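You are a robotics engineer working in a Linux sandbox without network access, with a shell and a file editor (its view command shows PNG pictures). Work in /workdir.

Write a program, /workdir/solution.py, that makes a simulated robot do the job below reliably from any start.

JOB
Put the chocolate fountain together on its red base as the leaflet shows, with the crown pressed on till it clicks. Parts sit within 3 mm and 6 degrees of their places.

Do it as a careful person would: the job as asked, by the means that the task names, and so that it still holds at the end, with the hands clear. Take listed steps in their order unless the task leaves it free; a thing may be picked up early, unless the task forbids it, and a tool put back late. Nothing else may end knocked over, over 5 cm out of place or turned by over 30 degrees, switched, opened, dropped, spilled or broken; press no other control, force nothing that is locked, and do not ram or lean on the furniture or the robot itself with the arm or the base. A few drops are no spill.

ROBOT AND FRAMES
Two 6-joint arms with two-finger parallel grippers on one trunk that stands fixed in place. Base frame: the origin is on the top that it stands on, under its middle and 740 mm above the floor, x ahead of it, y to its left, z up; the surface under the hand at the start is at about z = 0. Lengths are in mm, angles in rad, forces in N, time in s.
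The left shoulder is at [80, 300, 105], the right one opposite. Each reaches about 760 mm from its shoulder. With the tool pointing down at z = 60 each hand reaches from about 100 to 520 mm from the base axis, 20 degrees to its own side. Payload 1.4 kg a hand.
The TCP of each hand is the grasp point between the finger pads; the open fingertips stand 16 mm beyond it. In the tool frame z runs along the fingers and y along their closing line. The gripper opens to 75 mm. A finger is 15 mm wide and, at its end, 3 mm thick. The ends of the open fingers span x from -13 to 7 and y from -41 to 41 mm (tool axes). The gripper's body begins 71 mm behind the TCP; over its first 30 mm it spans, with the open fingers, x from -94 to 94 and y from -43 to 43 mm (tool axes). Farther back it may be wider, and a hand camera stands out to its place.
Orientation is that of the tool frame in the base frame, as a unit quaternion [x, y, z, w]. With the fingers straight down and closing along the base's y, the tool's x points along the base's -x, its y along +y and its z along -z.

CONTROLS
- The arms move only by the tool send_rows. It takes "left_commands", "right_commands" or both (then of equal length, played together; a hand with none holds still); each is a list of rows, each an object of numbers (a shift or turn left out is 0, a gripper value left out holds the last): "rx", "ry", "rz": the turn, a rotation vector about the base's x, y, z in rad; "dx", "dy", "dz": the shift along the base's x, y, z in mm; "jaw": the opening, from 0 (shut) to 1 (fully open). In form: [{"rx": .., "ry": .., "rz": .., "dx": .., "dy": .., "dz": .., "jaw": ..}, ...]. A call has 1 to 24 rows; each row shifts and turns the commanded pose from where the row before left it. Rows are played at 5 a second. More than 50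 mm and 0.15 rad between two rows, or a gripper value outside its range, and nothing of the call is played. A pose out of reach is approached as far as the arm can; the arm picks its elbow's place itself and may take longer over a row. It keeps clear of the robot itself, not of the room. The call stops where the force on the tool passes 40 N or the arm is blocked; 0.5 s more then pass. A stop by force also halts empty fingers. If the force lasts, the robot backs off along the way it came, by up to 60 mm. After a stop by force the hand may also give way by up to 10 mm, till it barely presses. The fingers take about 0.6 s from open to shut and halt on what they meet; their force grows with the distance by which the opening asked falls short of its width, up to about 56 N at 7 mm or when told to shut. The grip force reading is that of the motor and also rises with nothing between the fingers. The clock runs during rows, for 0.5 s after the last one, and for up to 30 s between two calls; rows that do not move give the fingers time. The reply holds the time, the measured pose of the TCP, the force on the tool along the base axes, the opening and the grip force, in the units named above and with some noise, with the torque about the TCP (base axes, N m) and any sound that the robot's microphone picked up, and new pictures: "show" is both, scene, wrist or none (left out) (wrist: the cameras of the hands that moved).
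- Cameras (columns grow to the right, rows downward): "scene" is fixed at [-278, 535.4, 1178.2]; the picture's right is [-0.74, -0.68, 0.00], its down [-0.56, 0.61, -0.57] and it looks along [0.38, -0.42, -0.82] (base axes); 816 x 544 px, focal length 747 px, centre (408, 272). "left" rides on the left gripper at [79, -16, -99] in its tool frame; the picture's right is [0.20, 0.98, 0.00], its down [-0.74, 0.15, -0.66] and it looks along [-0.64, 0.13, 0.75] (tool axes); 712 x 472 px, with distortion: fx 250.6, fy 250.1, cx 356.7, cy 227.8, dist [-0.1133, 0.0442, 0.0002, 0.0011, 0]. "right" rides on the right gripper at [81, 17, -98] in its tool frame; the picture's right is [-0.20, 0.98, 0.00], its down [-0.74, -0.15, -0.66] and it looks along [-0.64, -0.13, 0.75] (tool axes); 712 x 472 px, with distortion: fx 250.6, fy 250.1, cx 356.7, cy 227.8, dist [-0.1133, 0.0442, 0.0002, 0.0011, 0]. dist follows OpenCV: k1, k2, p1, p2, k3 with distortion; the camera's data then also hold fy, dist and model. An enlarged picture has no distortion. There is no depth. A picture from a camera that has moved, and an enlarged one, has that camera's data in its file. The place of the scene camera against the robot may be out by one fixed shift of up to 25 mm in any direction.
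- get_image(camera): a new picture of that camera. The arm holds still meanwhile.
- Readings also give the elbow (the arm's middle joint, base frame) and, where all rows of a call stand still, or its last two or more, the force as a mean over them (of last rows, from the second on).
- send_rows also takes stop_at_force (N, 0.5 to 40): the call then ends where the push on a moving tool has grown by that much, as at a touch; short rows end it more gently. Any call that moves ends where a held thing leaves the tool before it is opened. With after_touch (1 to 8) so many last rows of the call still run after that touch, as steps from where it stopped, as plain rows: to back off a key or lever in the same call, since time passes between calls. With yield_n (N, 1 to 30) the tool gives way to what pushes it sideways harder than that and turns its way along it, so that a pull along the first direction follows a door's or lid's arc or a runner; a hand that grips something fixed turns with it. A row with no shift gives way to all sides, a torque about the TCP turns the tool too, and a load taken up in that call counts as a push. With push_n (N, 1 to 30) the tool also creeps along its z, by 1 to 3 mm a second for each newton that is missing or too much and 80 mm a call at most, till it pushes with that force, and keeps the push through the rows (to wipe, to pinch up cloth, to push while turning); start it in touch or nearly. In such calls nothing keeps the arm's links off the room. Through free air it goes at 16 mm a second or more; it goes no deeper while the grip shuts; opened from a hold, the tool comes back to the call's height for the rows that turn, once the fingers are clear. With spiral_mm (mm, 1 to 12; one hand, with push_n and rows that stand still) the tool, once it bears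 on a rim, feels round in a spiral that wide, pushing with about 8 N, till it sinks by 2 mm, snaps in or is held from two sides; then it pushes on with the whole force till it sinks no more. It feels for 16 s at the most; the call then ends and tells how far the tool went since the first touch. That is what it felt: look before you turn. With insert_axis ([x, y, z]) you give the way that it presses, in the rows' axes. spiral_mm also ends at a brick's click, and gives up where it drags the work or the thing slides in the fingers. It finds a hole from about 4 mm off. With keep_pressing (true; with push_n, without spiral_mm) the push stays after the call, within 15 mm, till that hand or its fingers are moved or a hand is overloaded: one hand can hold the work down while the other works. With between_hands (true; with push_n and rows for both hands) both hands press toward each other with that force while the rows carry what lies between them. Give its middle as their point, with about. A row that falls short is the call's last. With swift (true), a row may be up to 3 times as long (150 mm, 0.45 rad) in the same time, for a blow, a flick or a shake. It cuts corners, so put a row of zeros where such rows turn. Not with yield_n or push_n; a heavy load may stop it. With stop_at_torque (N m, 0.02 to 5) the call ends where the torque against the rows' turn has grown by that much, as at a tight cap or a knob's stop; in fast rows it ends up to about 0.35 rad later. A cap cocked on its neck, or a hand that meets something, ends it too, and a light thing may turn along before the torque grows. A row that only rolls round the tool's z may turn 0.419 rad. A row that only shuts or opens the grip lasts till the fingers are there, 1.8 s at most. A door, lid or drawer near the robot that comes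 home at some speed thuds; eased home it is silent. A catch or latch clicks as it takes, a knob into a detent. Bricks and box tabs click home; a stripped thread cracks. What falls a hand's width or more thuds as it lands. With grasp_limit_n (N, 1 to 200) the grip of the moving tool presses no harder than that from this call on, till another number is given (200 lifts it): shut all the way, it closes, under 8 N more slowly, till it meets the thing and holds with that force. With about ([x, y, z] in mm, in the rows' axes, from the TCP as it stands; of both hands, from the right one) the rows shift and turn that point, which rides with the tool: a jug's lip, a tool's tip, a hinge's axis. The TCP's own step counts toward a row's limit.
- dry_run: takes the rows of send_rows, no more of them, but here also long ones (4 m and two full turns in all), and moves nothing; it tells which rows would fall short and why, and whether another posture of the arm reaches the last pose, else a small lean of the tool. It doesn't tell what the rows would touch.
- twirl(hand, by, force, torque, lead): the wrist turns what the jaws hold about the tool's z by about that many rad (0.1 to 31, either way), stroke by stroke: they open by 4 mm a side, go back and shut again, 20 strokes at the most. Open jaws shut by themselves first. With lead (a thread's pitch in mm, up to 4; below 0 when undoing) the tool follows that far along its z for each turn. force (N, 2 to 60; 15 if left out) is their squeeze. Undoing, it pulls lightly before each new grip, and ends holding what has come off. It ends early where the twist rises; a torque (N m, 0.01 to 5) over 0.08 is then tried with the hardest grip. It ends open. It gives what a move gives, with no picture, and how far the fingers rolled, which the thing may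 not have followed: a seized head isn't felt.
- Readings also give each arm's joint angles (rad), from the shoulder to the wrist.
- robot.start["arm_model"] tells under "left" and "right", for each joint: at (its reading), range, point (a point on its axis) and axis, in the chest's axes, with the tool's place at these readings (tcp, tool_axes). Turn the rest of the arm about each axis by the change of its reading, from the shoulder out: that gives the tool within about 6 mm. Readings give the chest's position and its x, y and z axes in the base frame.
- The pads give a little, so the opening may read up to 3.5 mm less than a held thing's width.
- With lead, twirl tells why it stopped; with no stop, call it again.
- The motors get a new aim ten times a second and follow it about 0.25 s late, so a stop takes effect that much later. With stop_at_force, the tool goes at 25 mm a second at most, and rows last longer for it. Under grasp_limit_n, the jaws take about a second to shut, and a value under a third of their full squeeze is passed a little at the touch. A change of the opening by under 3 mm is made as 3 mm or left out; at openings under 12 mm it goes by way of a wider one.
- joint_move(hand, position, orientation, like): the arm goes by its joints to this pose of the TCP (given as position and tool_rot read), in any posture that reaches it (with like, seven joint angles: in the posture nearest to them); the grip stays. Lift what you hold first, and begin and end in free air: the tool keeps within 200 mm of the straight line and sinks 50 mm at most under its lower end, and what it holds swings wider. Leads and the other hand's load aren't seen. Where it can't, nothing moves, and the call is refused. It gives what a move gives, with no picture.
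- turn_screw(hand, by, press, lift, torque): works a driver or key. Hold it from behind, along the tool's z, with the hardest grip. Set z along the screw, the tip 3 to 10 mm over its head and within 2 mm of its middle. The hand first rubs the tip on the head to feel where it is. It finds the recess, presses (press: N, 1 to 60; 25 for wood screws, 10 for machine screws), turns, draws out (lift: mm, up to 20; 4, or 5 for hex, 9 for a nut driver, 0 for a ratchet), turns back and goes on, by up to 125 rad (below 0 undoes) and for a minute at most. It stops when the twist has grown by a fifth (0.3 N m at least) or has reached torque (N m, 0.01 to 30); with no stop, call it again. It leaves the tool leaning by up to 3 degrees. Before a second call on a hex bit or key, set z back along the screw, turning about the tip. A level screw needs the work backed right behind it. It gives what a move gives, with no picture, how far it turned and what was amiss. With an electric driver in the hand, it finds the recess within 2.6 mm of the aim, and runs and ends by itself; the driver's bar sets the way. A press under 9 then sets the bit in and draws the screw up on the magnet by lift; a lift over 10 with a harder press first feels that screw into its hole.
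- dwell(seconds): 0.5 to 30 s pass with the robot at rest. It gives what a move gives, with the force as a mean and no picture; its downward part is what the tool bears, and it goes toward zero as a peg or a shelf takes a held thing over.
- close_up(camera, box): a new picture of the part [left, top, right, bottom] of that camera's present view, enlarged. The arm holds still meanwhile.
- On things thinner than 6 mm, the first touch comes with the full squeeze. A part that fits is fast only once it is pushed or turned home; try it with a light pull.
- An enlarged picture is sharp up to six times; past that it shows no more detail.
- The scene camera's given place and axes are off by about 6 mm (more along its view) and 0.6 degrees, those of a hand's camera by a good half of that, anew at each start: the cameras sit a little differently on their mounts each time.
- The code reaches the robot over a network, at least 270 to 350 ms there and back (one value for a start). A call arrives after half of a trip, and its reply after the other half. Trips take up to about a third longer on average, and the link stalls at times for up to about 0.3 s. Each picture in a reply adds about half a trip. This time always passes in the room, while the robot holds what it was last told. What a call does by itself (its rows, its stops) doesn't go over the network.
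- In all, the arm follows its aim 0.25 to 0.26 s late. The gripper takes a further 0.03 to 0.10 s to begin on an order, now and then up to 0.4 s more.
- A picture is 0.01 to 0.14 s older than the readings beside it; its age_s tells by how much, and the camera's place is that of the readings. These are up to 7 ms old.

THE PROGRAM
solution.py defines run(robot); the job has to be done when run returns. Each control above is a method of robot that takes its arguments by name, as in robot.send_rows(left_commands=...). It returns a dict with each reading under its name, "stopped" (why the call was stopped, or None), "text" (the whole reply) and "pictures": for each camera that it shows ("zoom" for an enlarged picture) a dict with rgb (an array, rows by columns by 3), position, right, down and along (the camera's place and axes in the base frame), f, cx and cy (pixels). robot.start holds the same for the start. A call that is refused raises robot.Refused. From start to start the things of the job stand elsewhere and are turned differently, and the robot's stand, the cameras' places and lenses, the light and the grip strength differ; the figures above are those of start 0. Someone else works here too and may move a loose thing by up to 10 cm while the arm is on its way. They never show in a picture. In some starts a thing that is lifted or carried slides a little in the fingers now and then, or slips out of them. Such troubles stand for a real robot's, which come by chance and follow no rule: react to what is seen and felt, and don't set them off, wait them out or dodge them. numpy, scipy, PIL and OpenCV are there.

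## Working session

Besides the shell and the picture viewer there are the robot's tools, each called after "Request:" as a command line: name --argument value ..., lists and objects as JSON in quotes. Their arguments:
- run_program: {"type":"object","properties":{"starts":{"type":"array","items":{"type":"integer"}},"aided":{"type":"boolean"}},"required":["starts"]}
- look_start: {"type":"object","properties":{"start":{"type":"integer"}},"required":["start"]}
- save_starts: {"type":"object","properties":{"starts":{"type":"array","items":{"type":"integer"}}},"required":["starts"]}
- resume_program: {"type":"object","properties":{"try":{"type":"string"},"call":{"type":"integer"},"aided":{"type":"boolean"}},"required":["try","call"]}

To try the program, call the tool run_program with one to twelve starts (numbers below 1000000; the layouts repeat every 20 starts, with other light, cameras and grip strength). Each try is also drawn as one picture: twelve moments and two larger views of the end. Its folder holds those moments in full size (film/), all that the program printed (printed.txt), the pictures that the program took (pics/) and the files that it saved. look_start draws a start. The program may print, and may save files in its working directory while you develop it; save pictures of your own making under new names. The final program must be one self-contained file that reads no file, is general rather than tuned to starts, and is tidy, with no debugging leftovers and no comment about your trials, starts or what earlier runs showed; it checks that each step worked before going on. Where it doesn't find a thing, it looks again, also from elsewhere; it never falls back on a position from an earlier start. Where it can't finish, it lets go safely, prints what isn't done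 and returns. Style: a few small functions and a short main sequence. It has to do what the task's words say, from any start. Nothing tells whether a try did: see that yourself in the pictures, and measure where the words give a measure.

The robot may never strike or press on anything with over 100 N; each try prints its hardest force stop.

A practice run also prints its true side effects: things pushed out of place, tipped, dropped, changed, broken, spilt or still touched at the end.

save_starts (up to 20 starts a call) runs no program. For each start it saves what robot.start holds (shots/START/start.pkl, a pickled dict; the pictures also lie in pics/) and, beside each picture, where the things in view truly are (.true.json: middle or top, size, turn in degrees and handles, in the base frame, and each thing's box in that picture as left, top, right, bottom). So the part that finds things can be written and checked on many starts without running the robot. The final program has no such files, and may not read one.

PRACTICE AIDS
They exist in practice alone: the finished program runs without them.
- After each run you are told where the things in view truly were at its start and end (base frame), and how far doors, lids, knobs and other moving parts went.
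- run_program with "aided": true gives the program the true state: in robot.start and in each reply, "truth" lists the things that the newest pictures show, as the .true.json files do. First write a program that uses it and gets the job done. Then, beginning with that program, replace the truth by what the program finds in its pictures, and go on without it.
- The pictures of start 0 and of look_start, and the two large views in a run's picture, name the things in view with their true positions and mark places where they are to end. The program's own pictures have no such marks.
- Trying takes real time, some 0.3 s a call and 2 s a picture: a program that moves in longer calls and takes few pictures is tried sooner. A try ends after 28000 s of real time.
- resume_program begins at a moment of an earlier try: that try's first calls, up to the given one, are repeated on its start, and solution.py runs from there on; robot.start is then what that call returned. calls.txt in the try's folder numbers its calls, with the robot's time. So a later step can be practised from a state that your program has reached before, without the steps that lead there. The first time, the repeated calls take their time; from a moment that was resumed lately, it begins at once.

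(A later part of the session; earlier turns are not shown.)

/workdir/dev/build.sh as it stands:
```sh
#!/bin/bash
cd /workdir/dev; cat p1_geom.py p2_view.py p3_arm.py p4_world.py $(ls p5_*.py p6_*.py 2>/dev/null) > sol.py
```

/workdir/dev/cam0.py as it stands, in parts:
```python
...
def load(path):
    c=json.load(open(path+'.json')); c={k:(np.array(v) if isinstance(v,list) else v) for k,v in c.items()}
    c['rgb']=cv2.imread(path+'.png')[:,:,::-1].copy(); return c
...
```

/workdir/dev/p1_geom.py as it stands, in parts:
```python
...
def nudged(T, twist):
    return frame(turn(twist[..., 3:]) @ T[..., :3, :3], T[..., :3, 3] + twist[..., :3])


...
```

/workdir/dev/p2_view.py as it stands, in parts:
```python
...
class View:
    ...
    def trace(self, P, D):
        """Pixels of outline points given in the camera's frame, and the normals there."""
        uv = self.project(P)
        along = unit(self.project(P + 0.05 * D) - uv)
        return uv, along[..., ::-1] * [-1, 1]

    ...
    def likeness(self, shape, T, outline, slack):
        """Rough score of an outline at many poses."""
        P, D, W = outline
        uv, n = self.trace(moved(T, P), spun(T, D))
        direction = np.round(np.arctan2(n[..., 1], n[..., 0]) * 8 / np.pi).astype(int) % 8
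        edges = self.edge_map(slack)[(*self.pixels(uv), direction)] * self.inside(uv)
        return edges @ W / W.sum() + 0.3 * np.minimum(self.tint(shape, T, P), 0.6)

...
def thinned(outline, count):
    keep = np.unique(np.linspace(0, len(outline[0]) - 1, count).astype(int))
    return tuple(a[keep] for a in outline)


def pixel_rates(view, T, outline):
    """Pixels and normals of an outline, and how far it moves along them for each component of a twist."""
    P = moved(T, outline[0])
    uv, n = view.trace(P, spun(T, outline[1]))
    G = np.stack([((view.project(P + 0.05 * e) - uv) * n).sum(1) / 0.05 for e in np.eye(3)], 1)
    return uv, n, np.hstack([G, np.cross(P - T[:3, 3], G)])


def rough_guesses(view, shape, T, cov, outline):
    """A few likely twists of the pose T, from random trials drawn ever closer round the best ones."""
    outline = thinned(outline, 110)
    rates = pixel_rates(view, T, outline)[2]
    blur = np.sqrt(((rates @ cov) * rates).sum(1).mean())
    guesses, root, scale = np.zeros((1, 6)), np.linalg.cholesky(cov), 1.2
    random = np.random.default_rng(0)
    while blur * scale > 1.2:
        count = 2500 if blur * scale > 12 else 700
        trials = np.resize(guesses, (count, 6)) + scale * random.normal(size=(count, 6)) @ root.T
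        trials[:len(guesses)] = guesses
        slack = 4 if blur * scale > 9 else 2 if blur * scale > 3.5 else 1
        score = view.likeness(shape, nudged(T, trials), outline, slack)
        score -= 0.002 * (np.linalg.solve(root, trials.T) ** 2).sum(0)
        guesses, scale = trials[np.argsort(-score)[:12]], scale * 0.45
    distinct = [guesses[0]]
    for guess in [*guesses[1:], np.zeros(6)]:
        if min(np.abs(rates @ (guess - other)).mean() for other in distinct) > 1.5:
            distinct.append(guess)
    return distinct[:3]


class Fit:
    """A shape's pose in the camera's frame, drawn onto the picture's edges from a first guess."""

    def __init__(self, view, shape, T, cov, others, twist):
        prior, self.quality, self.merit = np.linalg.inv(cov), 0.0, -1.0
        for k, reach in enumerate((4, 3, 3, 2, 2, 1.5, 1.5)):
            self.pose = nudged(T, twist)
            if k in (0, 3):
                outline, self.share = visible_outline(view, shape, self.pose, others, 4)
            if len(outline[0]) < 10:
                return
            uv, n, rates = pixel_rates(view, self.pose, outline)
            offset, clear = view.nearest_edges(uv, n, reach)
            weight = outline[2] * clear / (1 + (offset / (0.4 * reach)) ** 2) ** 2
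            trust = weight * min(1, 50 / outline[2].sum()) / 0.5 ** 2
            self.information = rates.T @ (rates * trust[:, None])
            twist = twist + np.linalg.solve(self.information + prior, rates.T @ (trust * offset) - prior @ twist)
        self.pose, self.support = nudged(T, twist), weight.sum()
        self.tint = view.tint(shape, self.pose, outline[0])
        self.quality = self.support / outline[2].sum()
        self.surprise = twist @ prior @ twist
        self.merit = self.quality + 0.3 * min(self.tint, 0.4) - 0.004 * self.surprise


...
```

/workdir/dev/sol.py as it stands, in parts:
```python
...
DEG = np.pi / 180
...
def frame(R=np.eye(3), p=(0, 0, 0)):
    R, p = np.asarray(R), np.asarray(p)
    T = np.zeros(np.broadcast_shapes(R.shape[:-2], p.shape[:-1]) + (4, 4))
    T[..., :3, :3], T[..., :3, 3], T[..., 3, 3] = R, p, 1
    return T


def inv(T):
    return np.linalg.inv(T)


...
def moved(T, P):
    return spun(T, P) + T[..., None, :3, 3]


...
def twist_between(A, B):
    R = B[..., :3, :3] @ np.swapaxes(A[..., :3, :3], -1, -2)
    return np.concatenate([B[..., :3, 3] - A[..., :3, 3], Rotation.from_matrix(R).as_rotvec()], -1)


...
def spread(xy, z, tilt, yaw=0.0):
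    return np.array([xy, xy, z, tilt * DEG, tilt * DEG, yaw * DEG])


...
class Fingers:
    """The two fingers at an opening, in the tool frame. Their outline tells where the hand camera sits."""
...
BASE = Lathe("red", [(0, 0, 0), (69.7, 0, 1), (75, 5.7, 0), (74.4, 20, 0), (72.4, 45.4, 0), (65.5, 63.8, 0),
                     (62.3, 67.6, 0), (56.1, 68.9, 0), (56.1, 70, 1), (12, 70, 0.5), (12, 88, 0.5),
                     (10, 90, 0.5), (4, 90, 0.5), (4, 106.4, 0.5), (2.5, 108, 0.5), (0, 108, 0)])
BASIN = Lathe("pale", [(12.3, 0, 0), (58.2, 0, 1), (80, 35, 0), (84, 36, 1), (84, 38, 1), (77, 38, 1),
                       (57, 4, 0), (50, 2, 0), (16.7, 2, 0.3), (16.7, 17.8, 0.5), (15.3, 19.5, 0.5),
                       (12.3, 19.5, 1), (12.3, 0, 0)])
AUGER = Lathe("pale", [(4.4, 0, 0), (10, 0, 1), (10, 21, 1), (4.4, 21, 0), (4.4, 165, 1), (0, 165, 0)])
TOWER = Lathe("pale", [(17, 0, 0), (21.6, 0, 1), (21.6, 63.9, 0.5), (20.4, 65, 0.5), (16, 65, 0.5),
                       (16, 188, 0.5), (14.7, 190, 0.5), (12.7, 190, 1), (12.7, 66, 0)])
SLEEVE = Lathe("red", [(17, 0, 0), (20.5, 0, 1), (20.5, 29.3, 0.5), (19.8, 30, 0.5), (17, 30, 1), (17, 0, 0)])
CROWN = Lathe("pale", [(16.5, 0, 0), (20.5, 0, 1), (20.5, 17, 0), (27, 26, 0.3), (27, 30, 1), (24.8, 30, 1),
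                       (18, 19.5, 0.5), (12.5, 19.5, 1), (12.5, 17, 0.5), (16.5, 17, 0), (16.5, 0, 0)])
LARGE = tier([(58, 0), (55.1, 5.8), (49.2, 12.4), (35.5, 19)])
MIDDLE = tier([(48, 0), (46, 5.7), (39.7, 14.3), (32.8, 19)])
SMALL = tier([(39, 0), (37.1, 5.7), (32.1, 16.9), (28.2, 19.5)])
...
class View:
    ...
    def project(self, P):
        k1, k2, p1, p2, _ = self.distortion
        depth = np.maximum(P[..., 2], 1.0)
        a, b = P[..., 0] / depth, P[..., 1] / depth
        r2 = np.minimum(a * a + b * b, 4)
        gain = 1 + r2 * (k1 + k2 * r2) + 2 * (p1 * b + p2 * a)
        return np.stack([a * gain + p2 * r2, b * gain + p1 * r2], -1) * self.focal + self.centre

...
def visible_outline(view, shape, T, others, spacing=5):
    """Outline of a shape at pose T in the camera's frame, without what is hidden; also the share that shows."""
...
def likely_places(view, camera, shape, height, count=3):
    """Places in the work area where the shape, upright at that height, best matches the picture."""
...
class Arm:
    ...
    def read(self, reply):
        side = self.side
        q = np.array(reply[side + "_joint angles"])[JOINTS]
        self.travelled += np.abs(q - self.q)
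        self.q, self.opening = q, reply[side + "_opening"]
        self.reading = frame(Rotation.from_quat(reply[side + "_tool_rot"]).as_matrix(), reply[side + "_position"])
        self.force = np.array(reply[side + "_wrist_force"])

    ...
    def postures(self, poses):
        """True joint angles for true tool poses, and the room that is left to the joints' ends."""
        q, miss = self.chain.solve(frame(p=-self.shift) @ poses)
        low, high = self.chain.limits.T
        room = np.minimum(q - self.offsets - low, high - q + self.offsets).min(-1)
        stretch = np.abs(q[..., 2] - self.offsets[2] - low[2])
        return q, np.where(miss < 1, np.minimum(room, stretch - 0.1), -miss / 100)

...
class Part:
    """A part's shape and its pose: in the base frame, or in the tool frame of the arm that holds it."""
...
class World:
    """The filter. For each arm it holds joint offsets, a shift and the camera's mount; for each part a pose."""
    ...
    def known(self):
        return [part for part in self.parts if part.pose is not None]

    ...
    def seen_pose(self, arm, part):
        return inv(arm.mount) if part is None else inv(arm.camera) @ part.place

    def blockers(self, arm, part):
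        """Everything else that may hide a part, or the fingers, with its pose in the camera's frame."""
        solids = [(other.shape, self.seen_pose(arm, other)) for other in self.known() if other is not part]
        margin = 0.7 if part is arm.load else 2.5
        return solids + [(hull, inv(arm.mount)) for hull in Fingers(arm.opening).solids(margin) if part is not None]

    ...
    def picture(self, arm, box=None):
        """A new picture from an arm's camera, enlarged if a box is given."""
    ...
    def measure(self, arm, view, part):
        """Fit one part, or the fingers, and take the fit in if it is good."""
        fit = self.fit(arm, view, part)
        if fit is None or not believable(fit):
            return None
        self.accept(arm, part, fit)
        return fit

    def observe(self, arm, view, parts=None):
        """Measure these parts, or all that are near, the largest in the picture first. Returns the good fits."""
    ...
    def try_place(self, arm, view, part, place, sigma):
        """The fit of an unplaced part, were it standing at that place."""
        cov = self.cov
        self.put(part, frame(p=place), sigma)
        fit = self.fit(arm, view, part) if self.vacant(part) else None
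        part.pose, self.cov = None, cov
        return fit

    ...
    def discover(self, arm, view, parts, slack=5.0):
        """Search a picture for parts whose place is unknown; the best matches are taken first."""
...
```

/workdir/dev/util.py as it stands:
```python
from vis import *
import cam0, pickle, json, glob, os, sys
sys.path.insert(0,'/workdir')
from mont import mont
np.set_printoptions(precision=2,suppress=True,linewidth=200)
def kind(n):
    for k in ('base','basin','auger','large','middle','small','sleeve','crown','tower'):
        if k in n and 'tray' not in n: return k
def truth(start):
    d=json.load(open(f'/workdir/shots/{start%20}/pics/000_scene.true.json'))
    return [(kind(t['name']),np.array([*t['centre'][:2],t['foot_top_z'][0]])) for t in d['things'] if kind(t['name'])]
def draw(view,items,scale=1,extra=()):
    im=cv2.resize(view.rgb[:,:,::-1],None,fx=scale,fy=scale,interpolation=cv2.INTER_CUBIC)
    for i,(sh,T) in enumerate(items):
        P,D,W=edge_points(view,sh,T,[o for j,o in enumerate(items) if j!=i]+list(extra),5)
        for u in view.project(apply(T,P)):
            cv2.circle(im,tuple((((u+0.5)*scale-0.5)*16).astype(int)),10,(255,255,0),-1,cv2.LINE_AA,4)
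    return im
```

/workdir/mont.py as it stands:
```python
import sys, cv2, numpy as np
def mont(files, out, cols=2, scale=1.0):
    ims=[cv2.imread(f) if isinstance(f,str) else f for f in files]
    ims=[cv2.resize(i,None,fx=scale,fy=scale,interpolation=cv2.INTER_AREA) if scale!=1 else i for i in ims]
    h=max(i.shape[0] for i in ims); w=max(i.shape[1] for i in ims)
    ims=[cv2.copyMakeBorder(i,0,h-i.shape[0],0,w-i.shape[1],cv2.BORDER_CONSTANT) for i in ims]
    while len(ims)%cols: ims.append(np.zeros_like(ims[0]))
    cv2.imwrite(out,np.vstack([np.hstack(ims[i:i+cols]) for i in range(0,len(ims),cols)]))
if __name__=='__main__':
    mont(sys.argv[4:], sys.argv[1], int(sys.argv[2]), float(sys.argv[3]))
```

```bash
cd /workdir/dev; cat > tools.py <<'E'
import sys, pickle, json, glob, os, time
sys.path.insert(0,'/workdir'); sys.path.insert(0,'/workdir/dev')
from mont import mont
import numpy as np, cv2
np.set_printoptions(precision=2,suppress=True,linewidth=200)
def kind(n):
    for k in ('base','basin','auger','large','middle','small','sleeve','crown','tower'):
        if k in n and 'tray' not in n: return k
def truth(start):
    d=json.load(open(f'/workdir/shots/{start%20}/pics/000_scene.true.json'))
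    return [(kind(t['name']),np.array([*t['centre'][:2],t['foot_top_z'][0]])) for t in d['things'] if kind(t['name'])]
def overlay(S,view,items,scale=1,col=(255,255,0),im=None):
    """items: (shape,T in camera, others)"""
    if im is None: im=cv2.resize(np.ascontiguousarray(view.rgb[:,:,::-1]),None,fx=scale,fy=scale,interpolation=cv2.INTER_CUBIC)
    for sh,T,others in items:
        (P,D,W),_=S.visible_outline(view,sh,T,others,6)
        for u in view.project(S.moved(T,P)):
            cv2.circle(im,tuple(int(x) for x in (((u+0.5)*scale-0.5)*16)),12,col,-1,cv2.LINE_AA,4)
    return im
def world_overlay(S,W,arm,view,scale=1,fingers=True):
    items=[(p.shape,W.seen_pose(arm,p),W.blockers(arm,p)) for p in W.known()]
    im=overlay(S,view,items,scale)
    if fingers: overlay(S,view,[(S.Fingers(arm.opening),S.inv(arm.mount),[])],scale,(0,255,0),im)
    return im
E
cat > t_survey.py <<'E'
from tools import *
import sol as S
from sol import *
class Fake:
    def __init__(s,start): s.start=start; s.next=None
    def get_image(s,camera): return s.next
    def close_up(s,camera,box): return s.next
def make_parts():
    return [Part('base',BASE,0.0),Part('basin',BASIN),Part('auger',AUGER),Part('tower',TOWER),Part('large',LARGE),Part('sleeve',SLEEVE),Part('middle',MIDDLE),Part('sleeve',SLEEVE),Part('small',SMALL),Part('crown',CROWN)]
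def desc(f): return 'None' if f is None else f'q{f.quality:.2f} sup{getattr(f,"support",0):.0f} tint{getattr(f,"tint",0):.2f} sur{getattr(f,"surprise",0):.1f} sh{f.share:.2f}'
def test(st):
    start,log=pickle.load(open(f'/workdir/runs/007_start{st}/log.pkl','rb'))
    R=Fake(start); parts=make_parts(); W=World(R,parts); tr=truth(st); ims=[]
    for a,arm in enumerate(W.arms):
        l=log[4*a:4*a+4]
        arm.read(l[0][1])
        R.next=l[1][1]; v=W.picture(arm,[0,0,1,1]); t=time.time(); f=W.measure(arm,v,None)
        print(arm.side,'fingers',desc(f),twist_between(arm.given_mount,arm.mount)*[1,1,1,57,57,57],f'{time.time()-t:.1f}s')
        for k in (0,2,3):
            arm.read(l[k][1]); R.next=l[k][1]; v=W.picture(arm); t=time.time()
            fits=W.observe(arm,v) if W.known() else {}
            print('  obs',{p.name:desc(f) for p,f in fits.items()},f'{time.time()-t:.1f}s'); t=time.time()
            if parts[0].pose is None: W.discover(arm,v,[parts[0]],15)
            W.discover(arm,v,[p for p in parts if p.pose is None])
            print('  disc',f'{time.time()-t:.1f}s',[p.name for p in W.known()],'off',arm.offsets/DEG,arm.shift)
            ims.append(world_overlay(S,W,arm,v))
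    for p in W.known():
        e=min(((p.pose[:3,3]-x) for n,x in tr if n==p.name),key=np.linalg.norm)
        print('   ',p.name,e,np.sqrt(np.diag(W.cov)[p.index[:3]]))
    mont(ims,f'/workdir/pics/sv{st}.png',3,0.9)
for st in sys.argv[1:]: test(int(st))
E
bash build.sh; python3 t_survey.py 20
```

```text
left fingers q0.76 sup241 tint0.42 sur4.0 sh0.94 [ 2.79  0.53 -6.33  0.24  0.05 -0.15] 0.2s
  obs {} 0.0s
  disc 6.0s [] off [0. 0. 0. 0. 0. 0.] [0. 0. 0.]
  obs {} 0.0s
  disc 6.0s [] off [0. 0. 0. 0. 0. 0.] [0. 0. 0.]
  obs {} 0.0s
  disc 5.5s [] off [0. 0. 0. 0. 0. 0.] [0. 0. 0.]
right fingers q0.81 sup255 tint0.28 sur0.4 sh0.90 [-0.69 -0.43 -0.28 -0.01 -0.05  0.15] 0.2s
  obs {} 0.0s
  disc 6.2s ['tower', 'sleeve', 'sleeve'] off [ 0.39  1.1   0.08  0.51  0.72 -3.16] [2.34 3.71 1.87]
  obs {'tower': 'q0.65 sup91 tint1.00 sur8.9 sh1.00'} 0.1s
  disc 3.6s ['tower', 'sleeve', 'sleeve'] off [ 0.18  0.36  0.34  1.93  1.06 -3.03] [6.46 3.88 0.88]
  obs {'sleeve': 'q0.57 sup37 tint1.00 sur0.9 sh1.00'} 0.1s
  disc 2.1s ['tower', 'sleeve', 'sleeve'] off [ 0.66 -0.05  0.13  2.15  1.02 -2.58] [8.26 4.4  1.37]
    tower [-1.22  1.24  0.18] [4.21 4.48 0.29]
    sleeve [ 1.36  0.3  -0.11] [4.4  4.44 0.29]
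    sleeve [ 0.78  0.75 -0.07] [4.06 4.42 0.29]
```

View /workdir/pics/sv20.png

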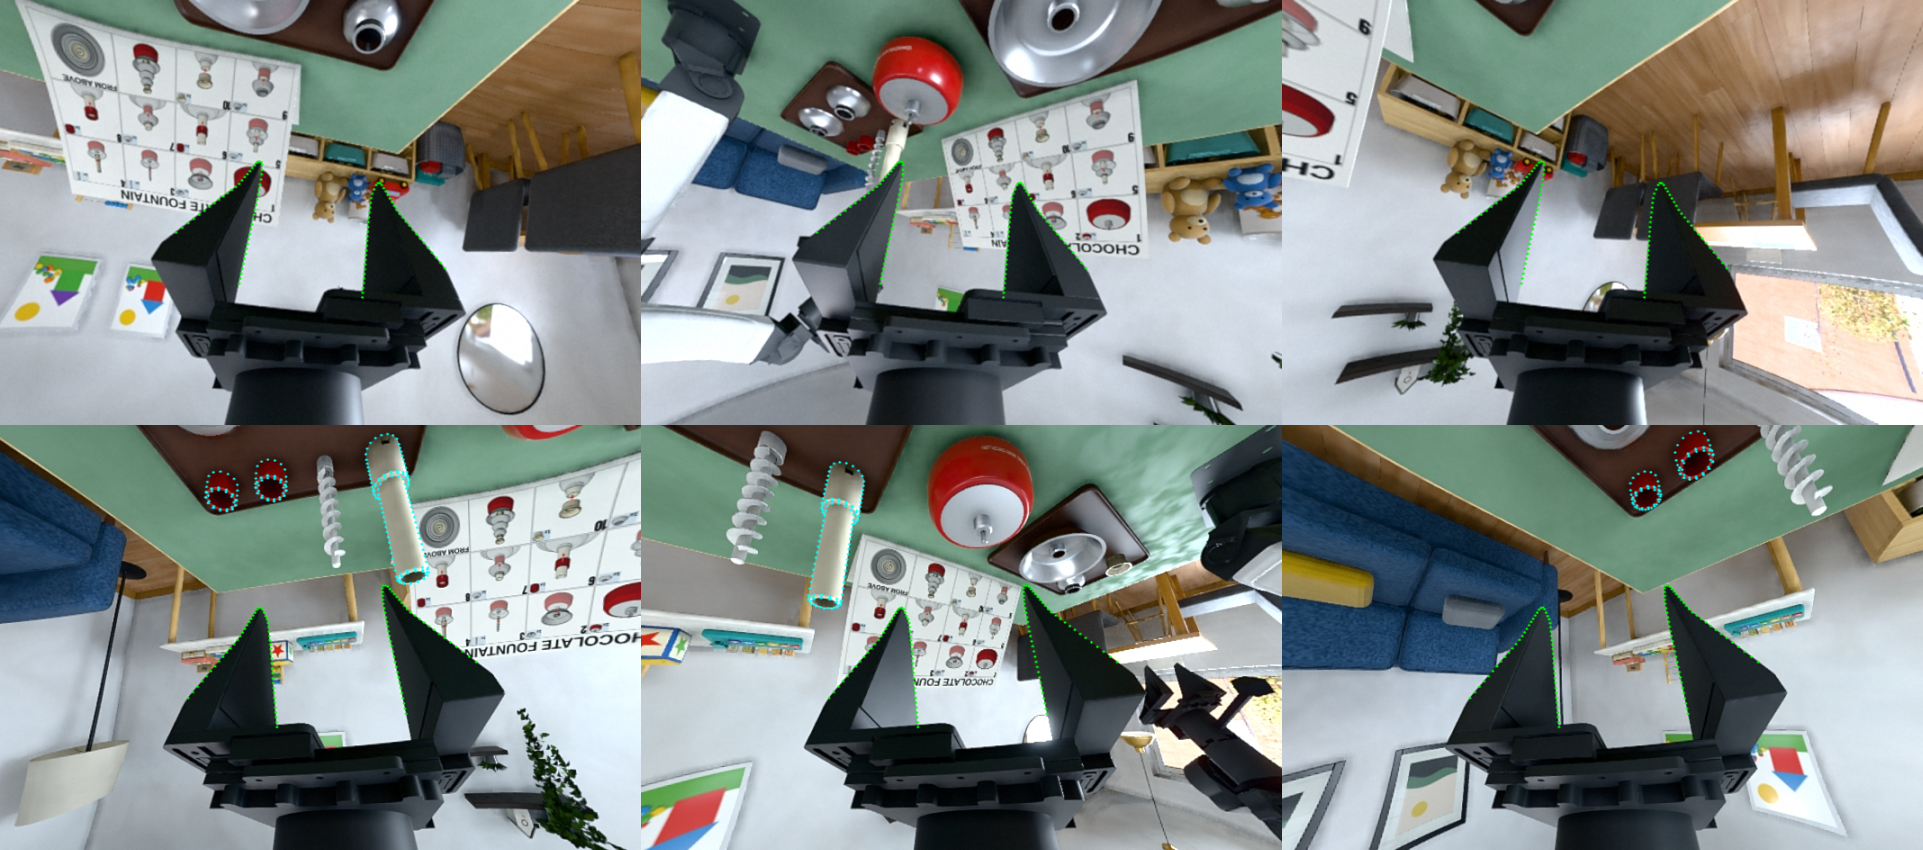

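```bash
cd /workdir/dev; cat > t_dbg.py <<'E'
from tools import *
import sol as S
from sol import *
exec(open('t_survey.py').read().split('def test')[0])
def hold(yaw,dip):
    z=np.array([np.cos(yaw)*np.cos(dip),np.sin(yaw)*np.cos(dip),-np.sin(dip)]); y=np.array([-np.sin(yaw),np.cos(yaw),0])
    return np.column_stack([np.cross(y,z),y,z])
st=20
start,log=pickle.load(open(f'/workdir/runs/007_start{st}/log.pkl','rb'))
R=Fake(start); parts=make_parts(); W=World(R,parts)
arm=W.arms[0]
print(arm.chain.limits, arm.chain.points)
for z in (200,230,260,290,320,350):
    row=[]
    for r in (100,130,160,190,220,250,280):
        dips=np.arange(40,95,2)
        T=np.array([frame(hold(0,d*DEG),arm.chain.foot+[r,0,z]) for d in dips])
        room=arm.postures(T)[1]
        ok=dips[room>0.08]; row.append(f'{ok.min()}-{ok.max()}' if len(ok) else '-')
    print(z,row)
for a,k in ((0,2),(1,6)):
    arm=W.arms[a]; arm.read(log[k][1]); R.next=log[k][1]; v=W.picture(arm)
    for place in likely_places(v,arm.camera,BASE,0,5):
        f=W.try_place(arm,v,parts[0],place,spread(15,0.3,0.1)); print(place,desc(f))
    f=W.try_place(arm,v,parts[0],np.array([290,-50,0]),spread(15,0.3,0.1)); print('true',desc(f))
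    cv2.imwrite(f'/workdir/pics/dbg{a}.png',overlay(S,v,[(BASE,f.pose,[])],3)[:750,600:1500])
mont(['/workdir/pics/dbg0.png','/workdir/pics/dbg1.png'],'/workdir/pics/dbg.png',2,1)
E
python3 t_dbg.py
```

```text
[[-2.58  3.02]
 [-1.54  2.06]
 [ 0.03  3.05]
 [-1.54  1.54]
 [ 0.03  3.11]
 [-2.06  2.06]] [[ 60.1 300.   64. ]
 [ 80.1 299.9 104.9]
 [191.1 299.4 344.5]
 [441.9 298.4 371.1]
 [481.9 298.2 297.4]
 [442.7 298.  261.8]]
200 ['58-58', '46-66', '40-72', '40-76', '40-78', '40-78', '40-78']
230 ['-', '46-58', '40-64', '40-68', '40-70', '40-72', '40-72']
260 ['-', '46-50', '40-56', '40-60', '40-64', '40-64', '40-66']
290 ['-', '-', '40-50', '40-54', '40-56', '40-58', '40-60']
320 ['-', '-', '40-44', '40-48', '40-50', '40-52', '40-52']
350 ['-', '-', '-', '40-42', '40-44', '40-46', '40-46']
[282.87 -21.6    0.  ] q0.32 sup52 tint0.24 sur6.7 sh1.00
[ 295.57 -226.82    0.  ] q0.18 sup23 tint0.39 sur1.7 sh1.00
[ 304.77 -188.01    0.  ] q0.18 sup24 tint0.38 sur6.3 sh1.00
[463.02 -19.9    0.  ] q0.12 sup17 tint0.01 sur0.9 sh1.00
[223.72  63.95   0.  ] q0.08 sup11 tint0.62 sur0.5 sh0.72
true q0.31 sup49 tint0.22 sur4.1 sh1.00
[294.64 -25.2    0.  ] q0.41 sup79 tint0.21 sur8.1 sh1.00
[347.3  259.68   0.  ] q0.14 sup16 tint0.00 sur0.1 sh0.96
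[329.93 201.31   0.  ] q0.17 sup23 tint0.08 sur0.7 sh0.98
[310.84 236.73   0.  ] q0.18 sup23 tint0.00 sur0.8 sh1.00
[328.28 316.06   0.  ] q0.14 sup15 tint0.00 sur0.5 sh1.00
true q0.42 sup83 tint0.21 sur3.9 sh1.00
```

View /workdir/pics/dbg.png

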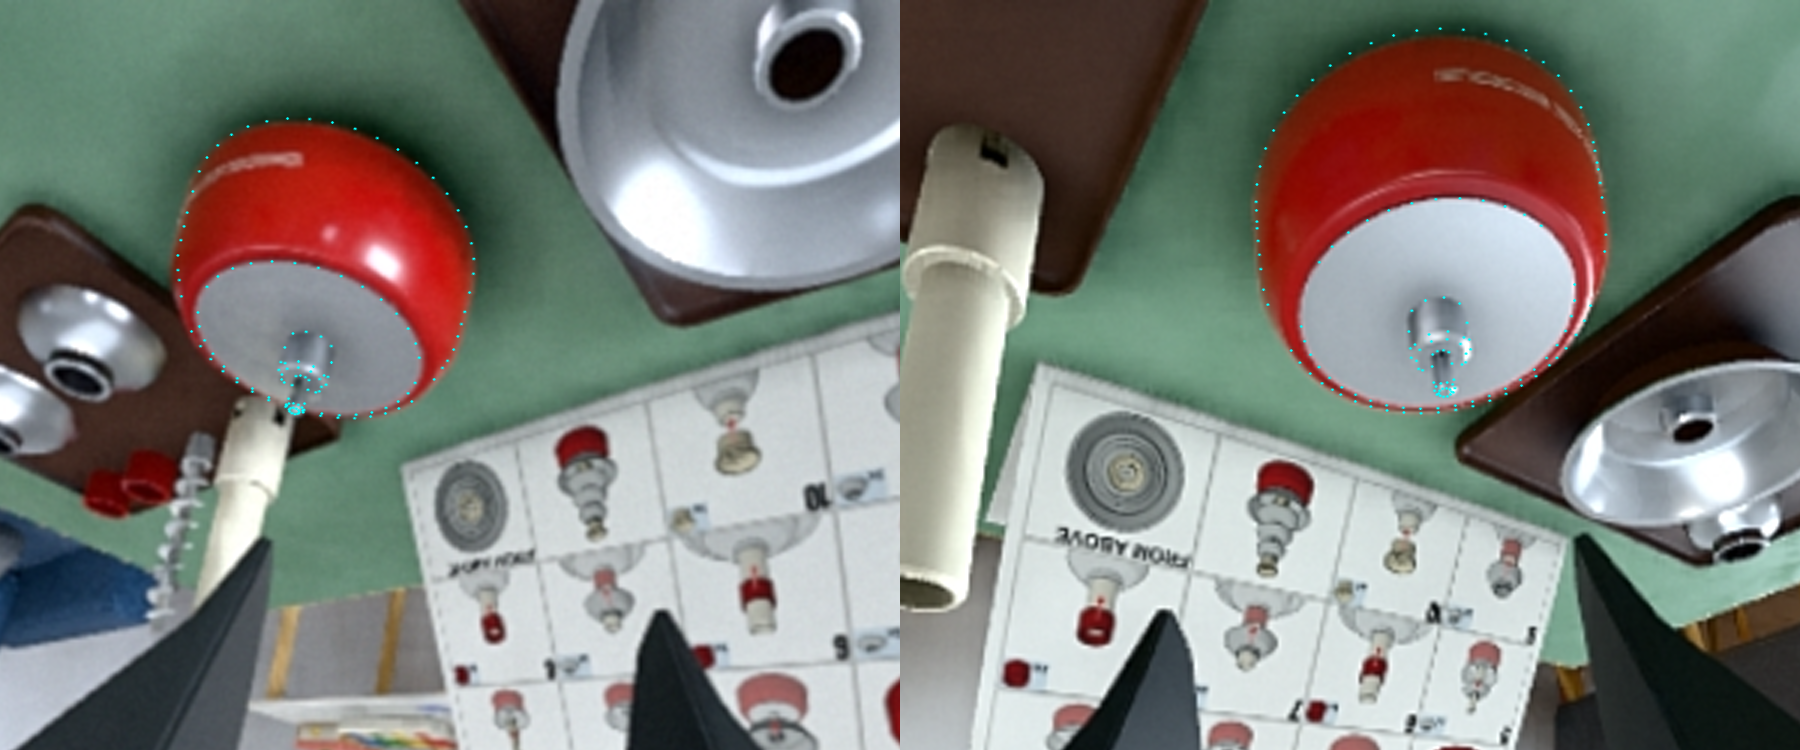

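```bash
cd /workdir/dev; python3 - <<'E'
s=open('p2_view.py').read()
a=s.index('def rough_guesses'); b=s.index('class Fit:')
s=s[:a]+'''def rough_guesses(view, shape, T, cov, outline):
    """A few likely twists of the pose T, from random trials drawn ever closer round the best ones."""
    outline = thinned(outline, 110)
    rates = pixel_rates(view, T, outline)[2]
    motion, prior = rates.T @ rates / len(rates), np.linalg.inv(cov)
    blur = 2 * np.sqrt(np.trace(motion @ cov))
    guesses, random = np.zeros((1, 6)), np.random.default_rng(0)
    while blur > 0.8:
        count = 2500 if blur > 16 else 600
        root = np.linalg.cholesky(np.linalg.inv(0.7 * prior + motion / blur ** 2))
        trials = np.resize(guesses, (count, 6)) + random.normal(size=(count, 6)) @ root.T
        trials[:len(guesses)] = guesses
        score = view.likeness(shape, nudged(T, trials), outline, 4 if blur > 8 else 2 if blur > 2.5 else 1)
        score -= 0.002 * ((trials @ prior) * trials).sum(1)
        guesses, blur = trials[np.argsort(-score)[:12]], min(blur * 0.55, 15) if blur < 60 else blur * 0.4
    distinct = [guesses[0]]
    for guess in [*guesses[1:], np.zeros(6)]:
        if min(np.abs(rates @ (guess - other)).mean() for other in distinct) > 1.0:
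            distinct.append(guess)
    return distinct[:3]


'''+s[b:]
open('p2_view.py','w').write(s)
E
bash build.sh; python3 t_dbg.py | tail -12
```

```text
[282.87 -21.6    0.  ] q0.32 sup52 tint0.25 sur6.2 sh1.00
[ 295.57 -226.82    0.  ] q0.19 sup24 tint0.39 sur1.9 sh1.00
[ 304.77 -188.01    0.  ] q0.19 sup24 tint0.38 sur6.3 sh1.00
[463.02 -19.9    0.  ] q0.12 sup17 tint0.00 sur0.6 sh1.00
[223.72  63.95   0.  ] q0.31 sup51 tint0.27 sur44.3 sh1.00
true q0.30 sup48 tint0.23 sur2.9 sh1.00
[294.64 -25.2    0.  ] q0.39 sup76 tint0.21 sur8.7 sh1.00
[347.3  259.68   0.  ] q0.20 sup23 tint0.00 sur1.0 sh1.00
[329.93 201.31   0.  ] q0.19 sup25 tint0.08 sur1.6 sh0.97
[310.84 236.73   0.  ] q0.15 sup20 tint0.00 sur1.4 sh1.00
[328.28 316.06   0.  ] q0.15 sup17 tint0.00 sur2.4 sh1.00
true q0.43 sup86 tint0.23 sur3.2 sh1.00
```

View /workdir/pics/dbg.png

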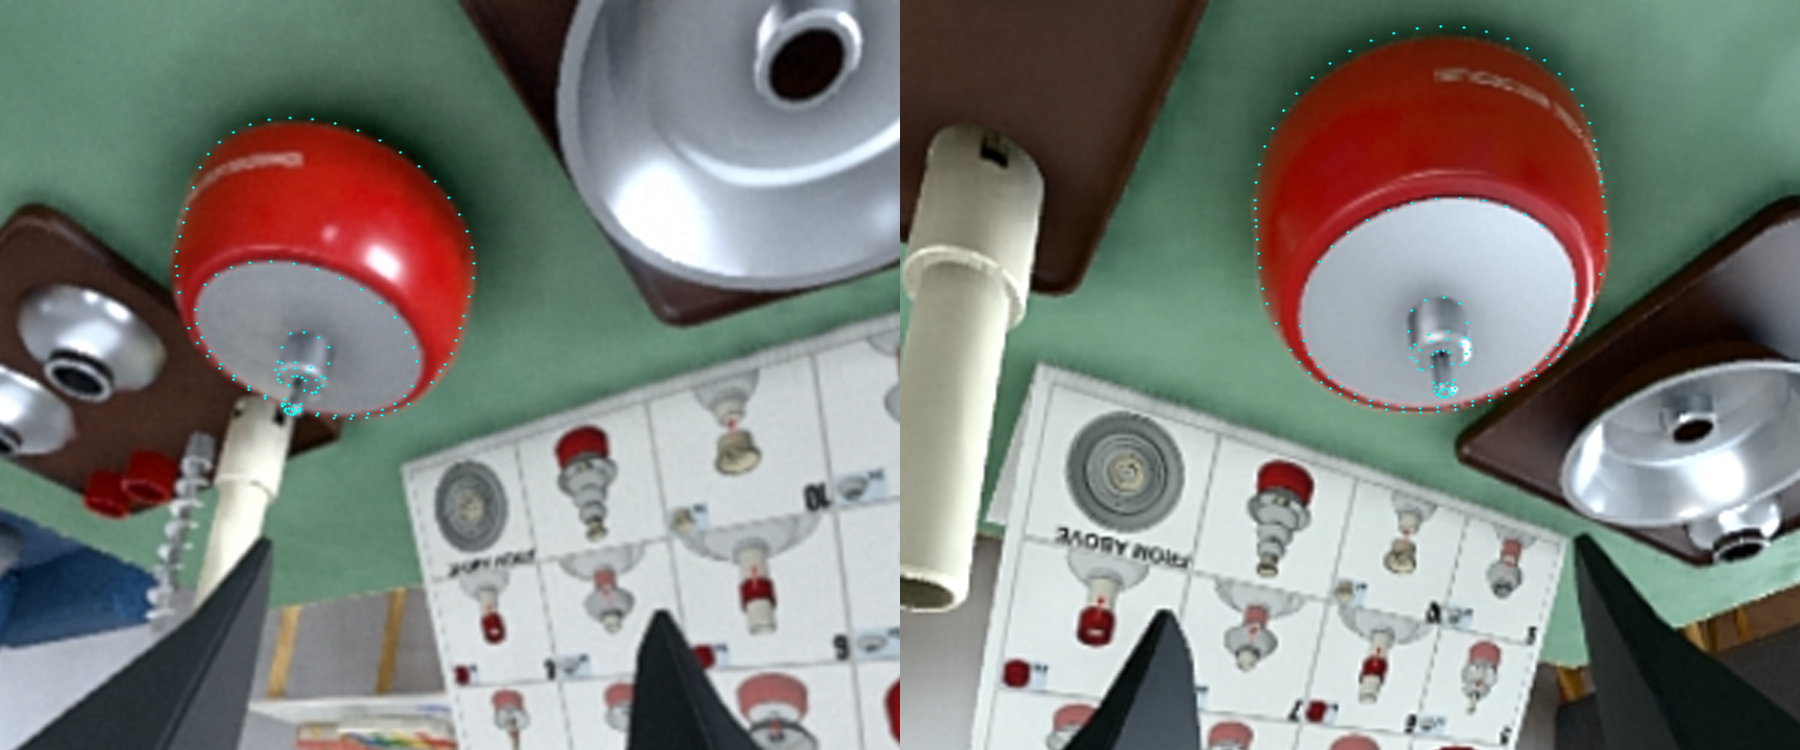

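```bash
cd /workdir/dev; cat ba.py | head -80; ls ../runs/006_start8/pics | head -80; python3 - <<'E'
import json,pickle
for s in range(20):
    d=json.load(open(f'/workdir/shots/{s}/pics/000_scene.true.json'))
    print(s,[ (t['size'],t['yaw']) for t in d['things'] if 'base' in t['name']],end='; ')
start,log=pickle.load(open('/workdir/runs/007_start20/log.pkl','rb'))
print({k:v for k,v in log[6][1]['pictures']['right'].items() if k!='rgb'})
E
```

```text
from util import *
import importlib, shapes0
run='/workdir/runs/006_start8/'
L=pickle.load(open(run+'log.pkl','rb'))
files=sorted(f[:-4] for f in glob.glob(run+'pics/*.png') if '000_' not in f)
pairs=[(files[i],files[i+1]) for i in range(0,len(files),2)]
ent=[l for l in L if l['pictures'] and 'zoom' not in l['pictures']]
PROF={k:np.array(v,float) for k,v in shapes0.PROF.items()}
if os.path.exists('prof.pkl') and 'fresh' not in sys.argv: PROF=pickle.load(open('prof.pkl','rb'))
P0={k:np.array(v,float) for k,v in shapes0.PROF.items()}
things=[(k,p.astype(float)) for k,p in truth(8)]
def flat(v):
    v=v.copy()
    for j in range(len(v)-1):
        if abs(v[j+1,1]-v[j,1])<0.05: v[j+1,1]=v[j,1]
    return v
class Box:
    def __init__(s,pts):
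        from scipy.spatial import ConvexHull
        s.eq=ConvexHull(pts).equations
    def hides(s,eye,P,gap=0):
        a=s.eq[:,:3]@eye+s.eq[:,3]-5; b=(P-eye)@s.eq[:,:3].T
        t=-a/np.where(np.abs(b)<1e-9,1e-9,b)
        return np.where(b<0,t,0).max(1)<np.where(b>0,t,1).min(1).clip(None,1)
def hand_solids(op):
    out=[Box(np.array([[x,y,z] for x in (10,-94) for y in (-65,65) for z in (-62,-200)]))]
    for s in (-1,1): out.append(Box(np.array([[7,0,16],[-4,0,16],[7,4,16],[7,0,-66],[7,26,-66],[7,26,-50],[-90,0,-60],[-90,26,-60]])*[1,s,1]+[0,s*op/2,0]))
    return out
shots=[]
rng=np.random.default_rng(0)
for (a,b),l in list(zip(pairs,ent))[8:]:
    vs=[View(cam0.load(a)),View(cam0.load(b))]; h=l['hand']
    H=frame(Rot.from_quat(l[h+'_tool_rot']).as_matrix(),l[h+'_position'])
    shots.append(dict(views=vs,C=vs[0].given.copy(),occ=[(s,inv(vs[0].given)@H) for s in hand_solids(75)],H=H,h=h,q=l[h+'_joint angles']))
def items(C): return [(S[k],inv(C)@frame(None,p)) for k,p in things]
S={k:Lathe(np.round(v,1) if 0 else flat(v)) for k,v in PROF.items()}
if os.path.exists('cams.pkl') and 'fresh' not in sys.argv:
    for s,C in zip(shots,pickle.load(open('cams.pkl','rb'))): s['C']=C
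else:
  for s in shots:
    v=s['views'][0]; mu=np.zeros(6); sg=np.r_[[4]*3,[0.05]*3]
    for spread in (4,4,2,2,1,1):
        C=s['C']; it=items(C); F=edge_field(v,spread); Ps=[];Ds=[];Ws=[]
        for i,(sh,T) in enumerate(it):
            P,D,W=edge_points(v,sh,T,[o for j,o in enumerate(it) if j!=i]+s['occ'],8); Ps.append(apply(T,P));Ds.append(D@T[:3,:3].T);Ws.append(W)
        P,D,W=map(np.concatenate,(Ps,Ds,Ws)); k=rng.permutation(len(P))[:250]; P,D,W=P[k],D[k],W[k]
        d=rng.normal(size=(2500,6))*sg; d[0]=0; R=Rot.from_rotvec(d[:,3:]).as_matrix(); piv=np.array([0,0,130.])
        sc=field_score(v,F,(P-piv)@R.transpose(0,2,1)+piv+d[:,None,:3],D@R.transpose(0,2,1),W)
        b=sc.argmax(); s['C']=C@inv(frame(R[b],piv-R[b]@piv+d[b,:3])); sg=sg*[.7,.7,.7,.5,.5,.5]
    print(sc.max())
off={};n=6*len(shots)
for k in PROF: off[k]=n; n+=2*len(PROF[k])
toff=n; n+=2*len(things)
T0=[p.copy() for k,p in things]
for it_,reach in enumerate([6,4,4,3,3,2.5,2.5,2,2,2,2,2] if 'fresh' in sys.argv else [3,3,2.5,2,2,2,2,2]):
    A=np.zeros((n,n)); B=np.zeros(n); S={k:Lathe(np.round(v,1) if 0 else flat(v)) for k,v in PROF.items()}; res=[]
    for si,s in enumerate(shots):
        if si==8: continue
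        C=s['C']; it=items(C)
        for vi,v in enumerate(s['views']):
            for i,(sh,T) in enumerate(it):
                if T[2,3]<20 or np.linalg.norm(T[:3,3])>420: continue
                P,D,W,I=edge_points(v,sh,T,[o for j,o in enumerate(it) if j!=i]+s['occ'],5,True)
                if len(P)<5: continue
                rr=reach*(1+0.5*vi)
                o,w,G,Pc=edge_terms(v,T,P,D,W,rr); w=w/(1+(o/(0.35*rr))**2)**2
                Gw=G@C[:3,:3].T; Pw=apply(C,Pc); J=np.zeros((len(P),n))
                J[:,6*si:6*si+3]=-Gw; J[:,6*si+3:6*si+6]=-np.cross(Pw-C[:3,3],Gw)
                J[:,toff+2*i:toff+2*i+2]=Gw[:,:2]
                k=things[i][0]; gr=Gw[:,0]*np.cos(I[:,2])+Gw[:,1]*np.sin(I[:,2]); j=I[:,0].astype(int); r=np.arange(len(P))
                for dj,c in ((0,1-I[:,1]),(1,I[:,1])):
                    J[r,off[k]+2*(j+dj)]+=gr*c; J[r,off[k]+2*(j+dj)+1]+=Gw[:,2]*c
                A+=J.T@(J*w[:,None]); B+=J.T@(w*o); res.append((w*o*o).sum()/w.sum())
    for k in PROF:
        for j in range(len(PROF[k])):
            for c in (0,1):
                m=off[k]+2*j+c; fixed=(c==1 and P0[k][j,1] in (0,P0[k][:,1].max())) or (c==0 and P0[k][j,0]==0) or (c==0 and k in('base','basin','large','middle','small','crown') and P0[k][j,0]==P0[k][:,0].max())
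                w=1e4 if fixed or it_<(3 if 'fresh' in sys.argv else 0) else 1.0
                A[m,m]+=w; B[m]+=w*(P0[k][j,c]-PROF[k][j,c])
        for j in range(len(PROF[k])-1):
000_left.json
000_left.png
000_right.json
000_right.png
000_scene.json
000_scene.png
005_right.json
005_right.png
006_zoom.json
006_zoom.png
007_right.json
007_right.png
008_zoom.json
008_zoom.png
009_right.json
009_right.png
011_zoom.json
011_zoom.png
012_right.json
012_right.png
013_zoom.json
013_zoom.png
016_left.json
016_left.png
017_zoom.json
017_zoom.png
018_left.json
018_left.png
019_zoom.json
019_zoom.png
021_left.json
021_left.png
022_zoom.json
022_zoom.png
023_left.json
023_left.png
025_zoom.json
025_zoom.png
027_right.json
027_right.png
029_zoom.json
029_zoom.png
030_right.json
030_right.png
031_zoom.json
031_zoom.png
034_right.json
034_right.png
035_zoom.json
035_zoom.png
036_right.json
036_right.png
037_zoom.json
037_zoom.png
040_right.json
040_right.png
041_zoom.json
041_zoom.png
043_right.json
043_right.png
044_zoom.json
044_zoom.png
046_right.json
046_right.png
048_zoom.json
048_zoom.png
049_right.json
049_right.png
050_zoom.json
050_zoom.png
051_right.json
051_right.png
053_zoom.json
053_zoom.png
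054_right.json
054_right.png
055_zoom.json
055_zoom.png
059_left.json
059_left.png
0 [([150.0, 150.0, 108.0], -90.0)]; 1 [([150.0, 150.0, 108.0], -90.0)]; 2 [([150.0, 150.0, 108.0], -90.0)]; 3 [([150.0, 150.0, 108.0], -90.0)]; 4 [([150.0, 150.0, 108.0], -90.0)]; 5 [([150.0, 150.0, 108.0], -90.0)]; 6 [([150.0, 150.0, 108.0], -90.0)]; 7 [([150.0, 150.0, 108.0], -90.0)]; 8 [([150.0, 150.0, 108.0], -90.0)]; 9 [([150.0, 150.0, 108.0], -90.0)]; 10 [([150.0, 150.0, 108.0], -90.0)]; 11 [([150.0, 150.0, 108.0], -90.0)]; 12 [([150.0, 150.0, 108.0], -90.0)]; 13 [([150.0, 150.0, 108.0], -90.0)]; 14 [([150.0, 150.0, 108.0], -90.0)]; 15 [([150.0, 150.0, 108.0], -90.0)]; 16 [([150.0, 150.0, 108.0], -90.0)]; 17 [([150.0, 150.0, 108.0], -90.0)]; 18 [([150.0, 150.0, 108.0], -90.0)]; 19 [([150.0, 150.0, 108.0], -90.0)]; {'position': array([ 116.2, -218.4,  303.1]), 'right': array([-0.5664,  0.8164,  0.1127]), 'down': array([0.2899, 0.0693, 0.9546]), 'along': array([ 0.7714,  0.5733, -0.2759]), 'f': 250.6, 'cx': 356.7, 'cy': 227.8, 'fy': 250.1, 'dist': array([-0.1133,  0.0442,  0.0002,  0.0011,  0.    ]), 'model': 'radial', 'age_s': 0.017}
```

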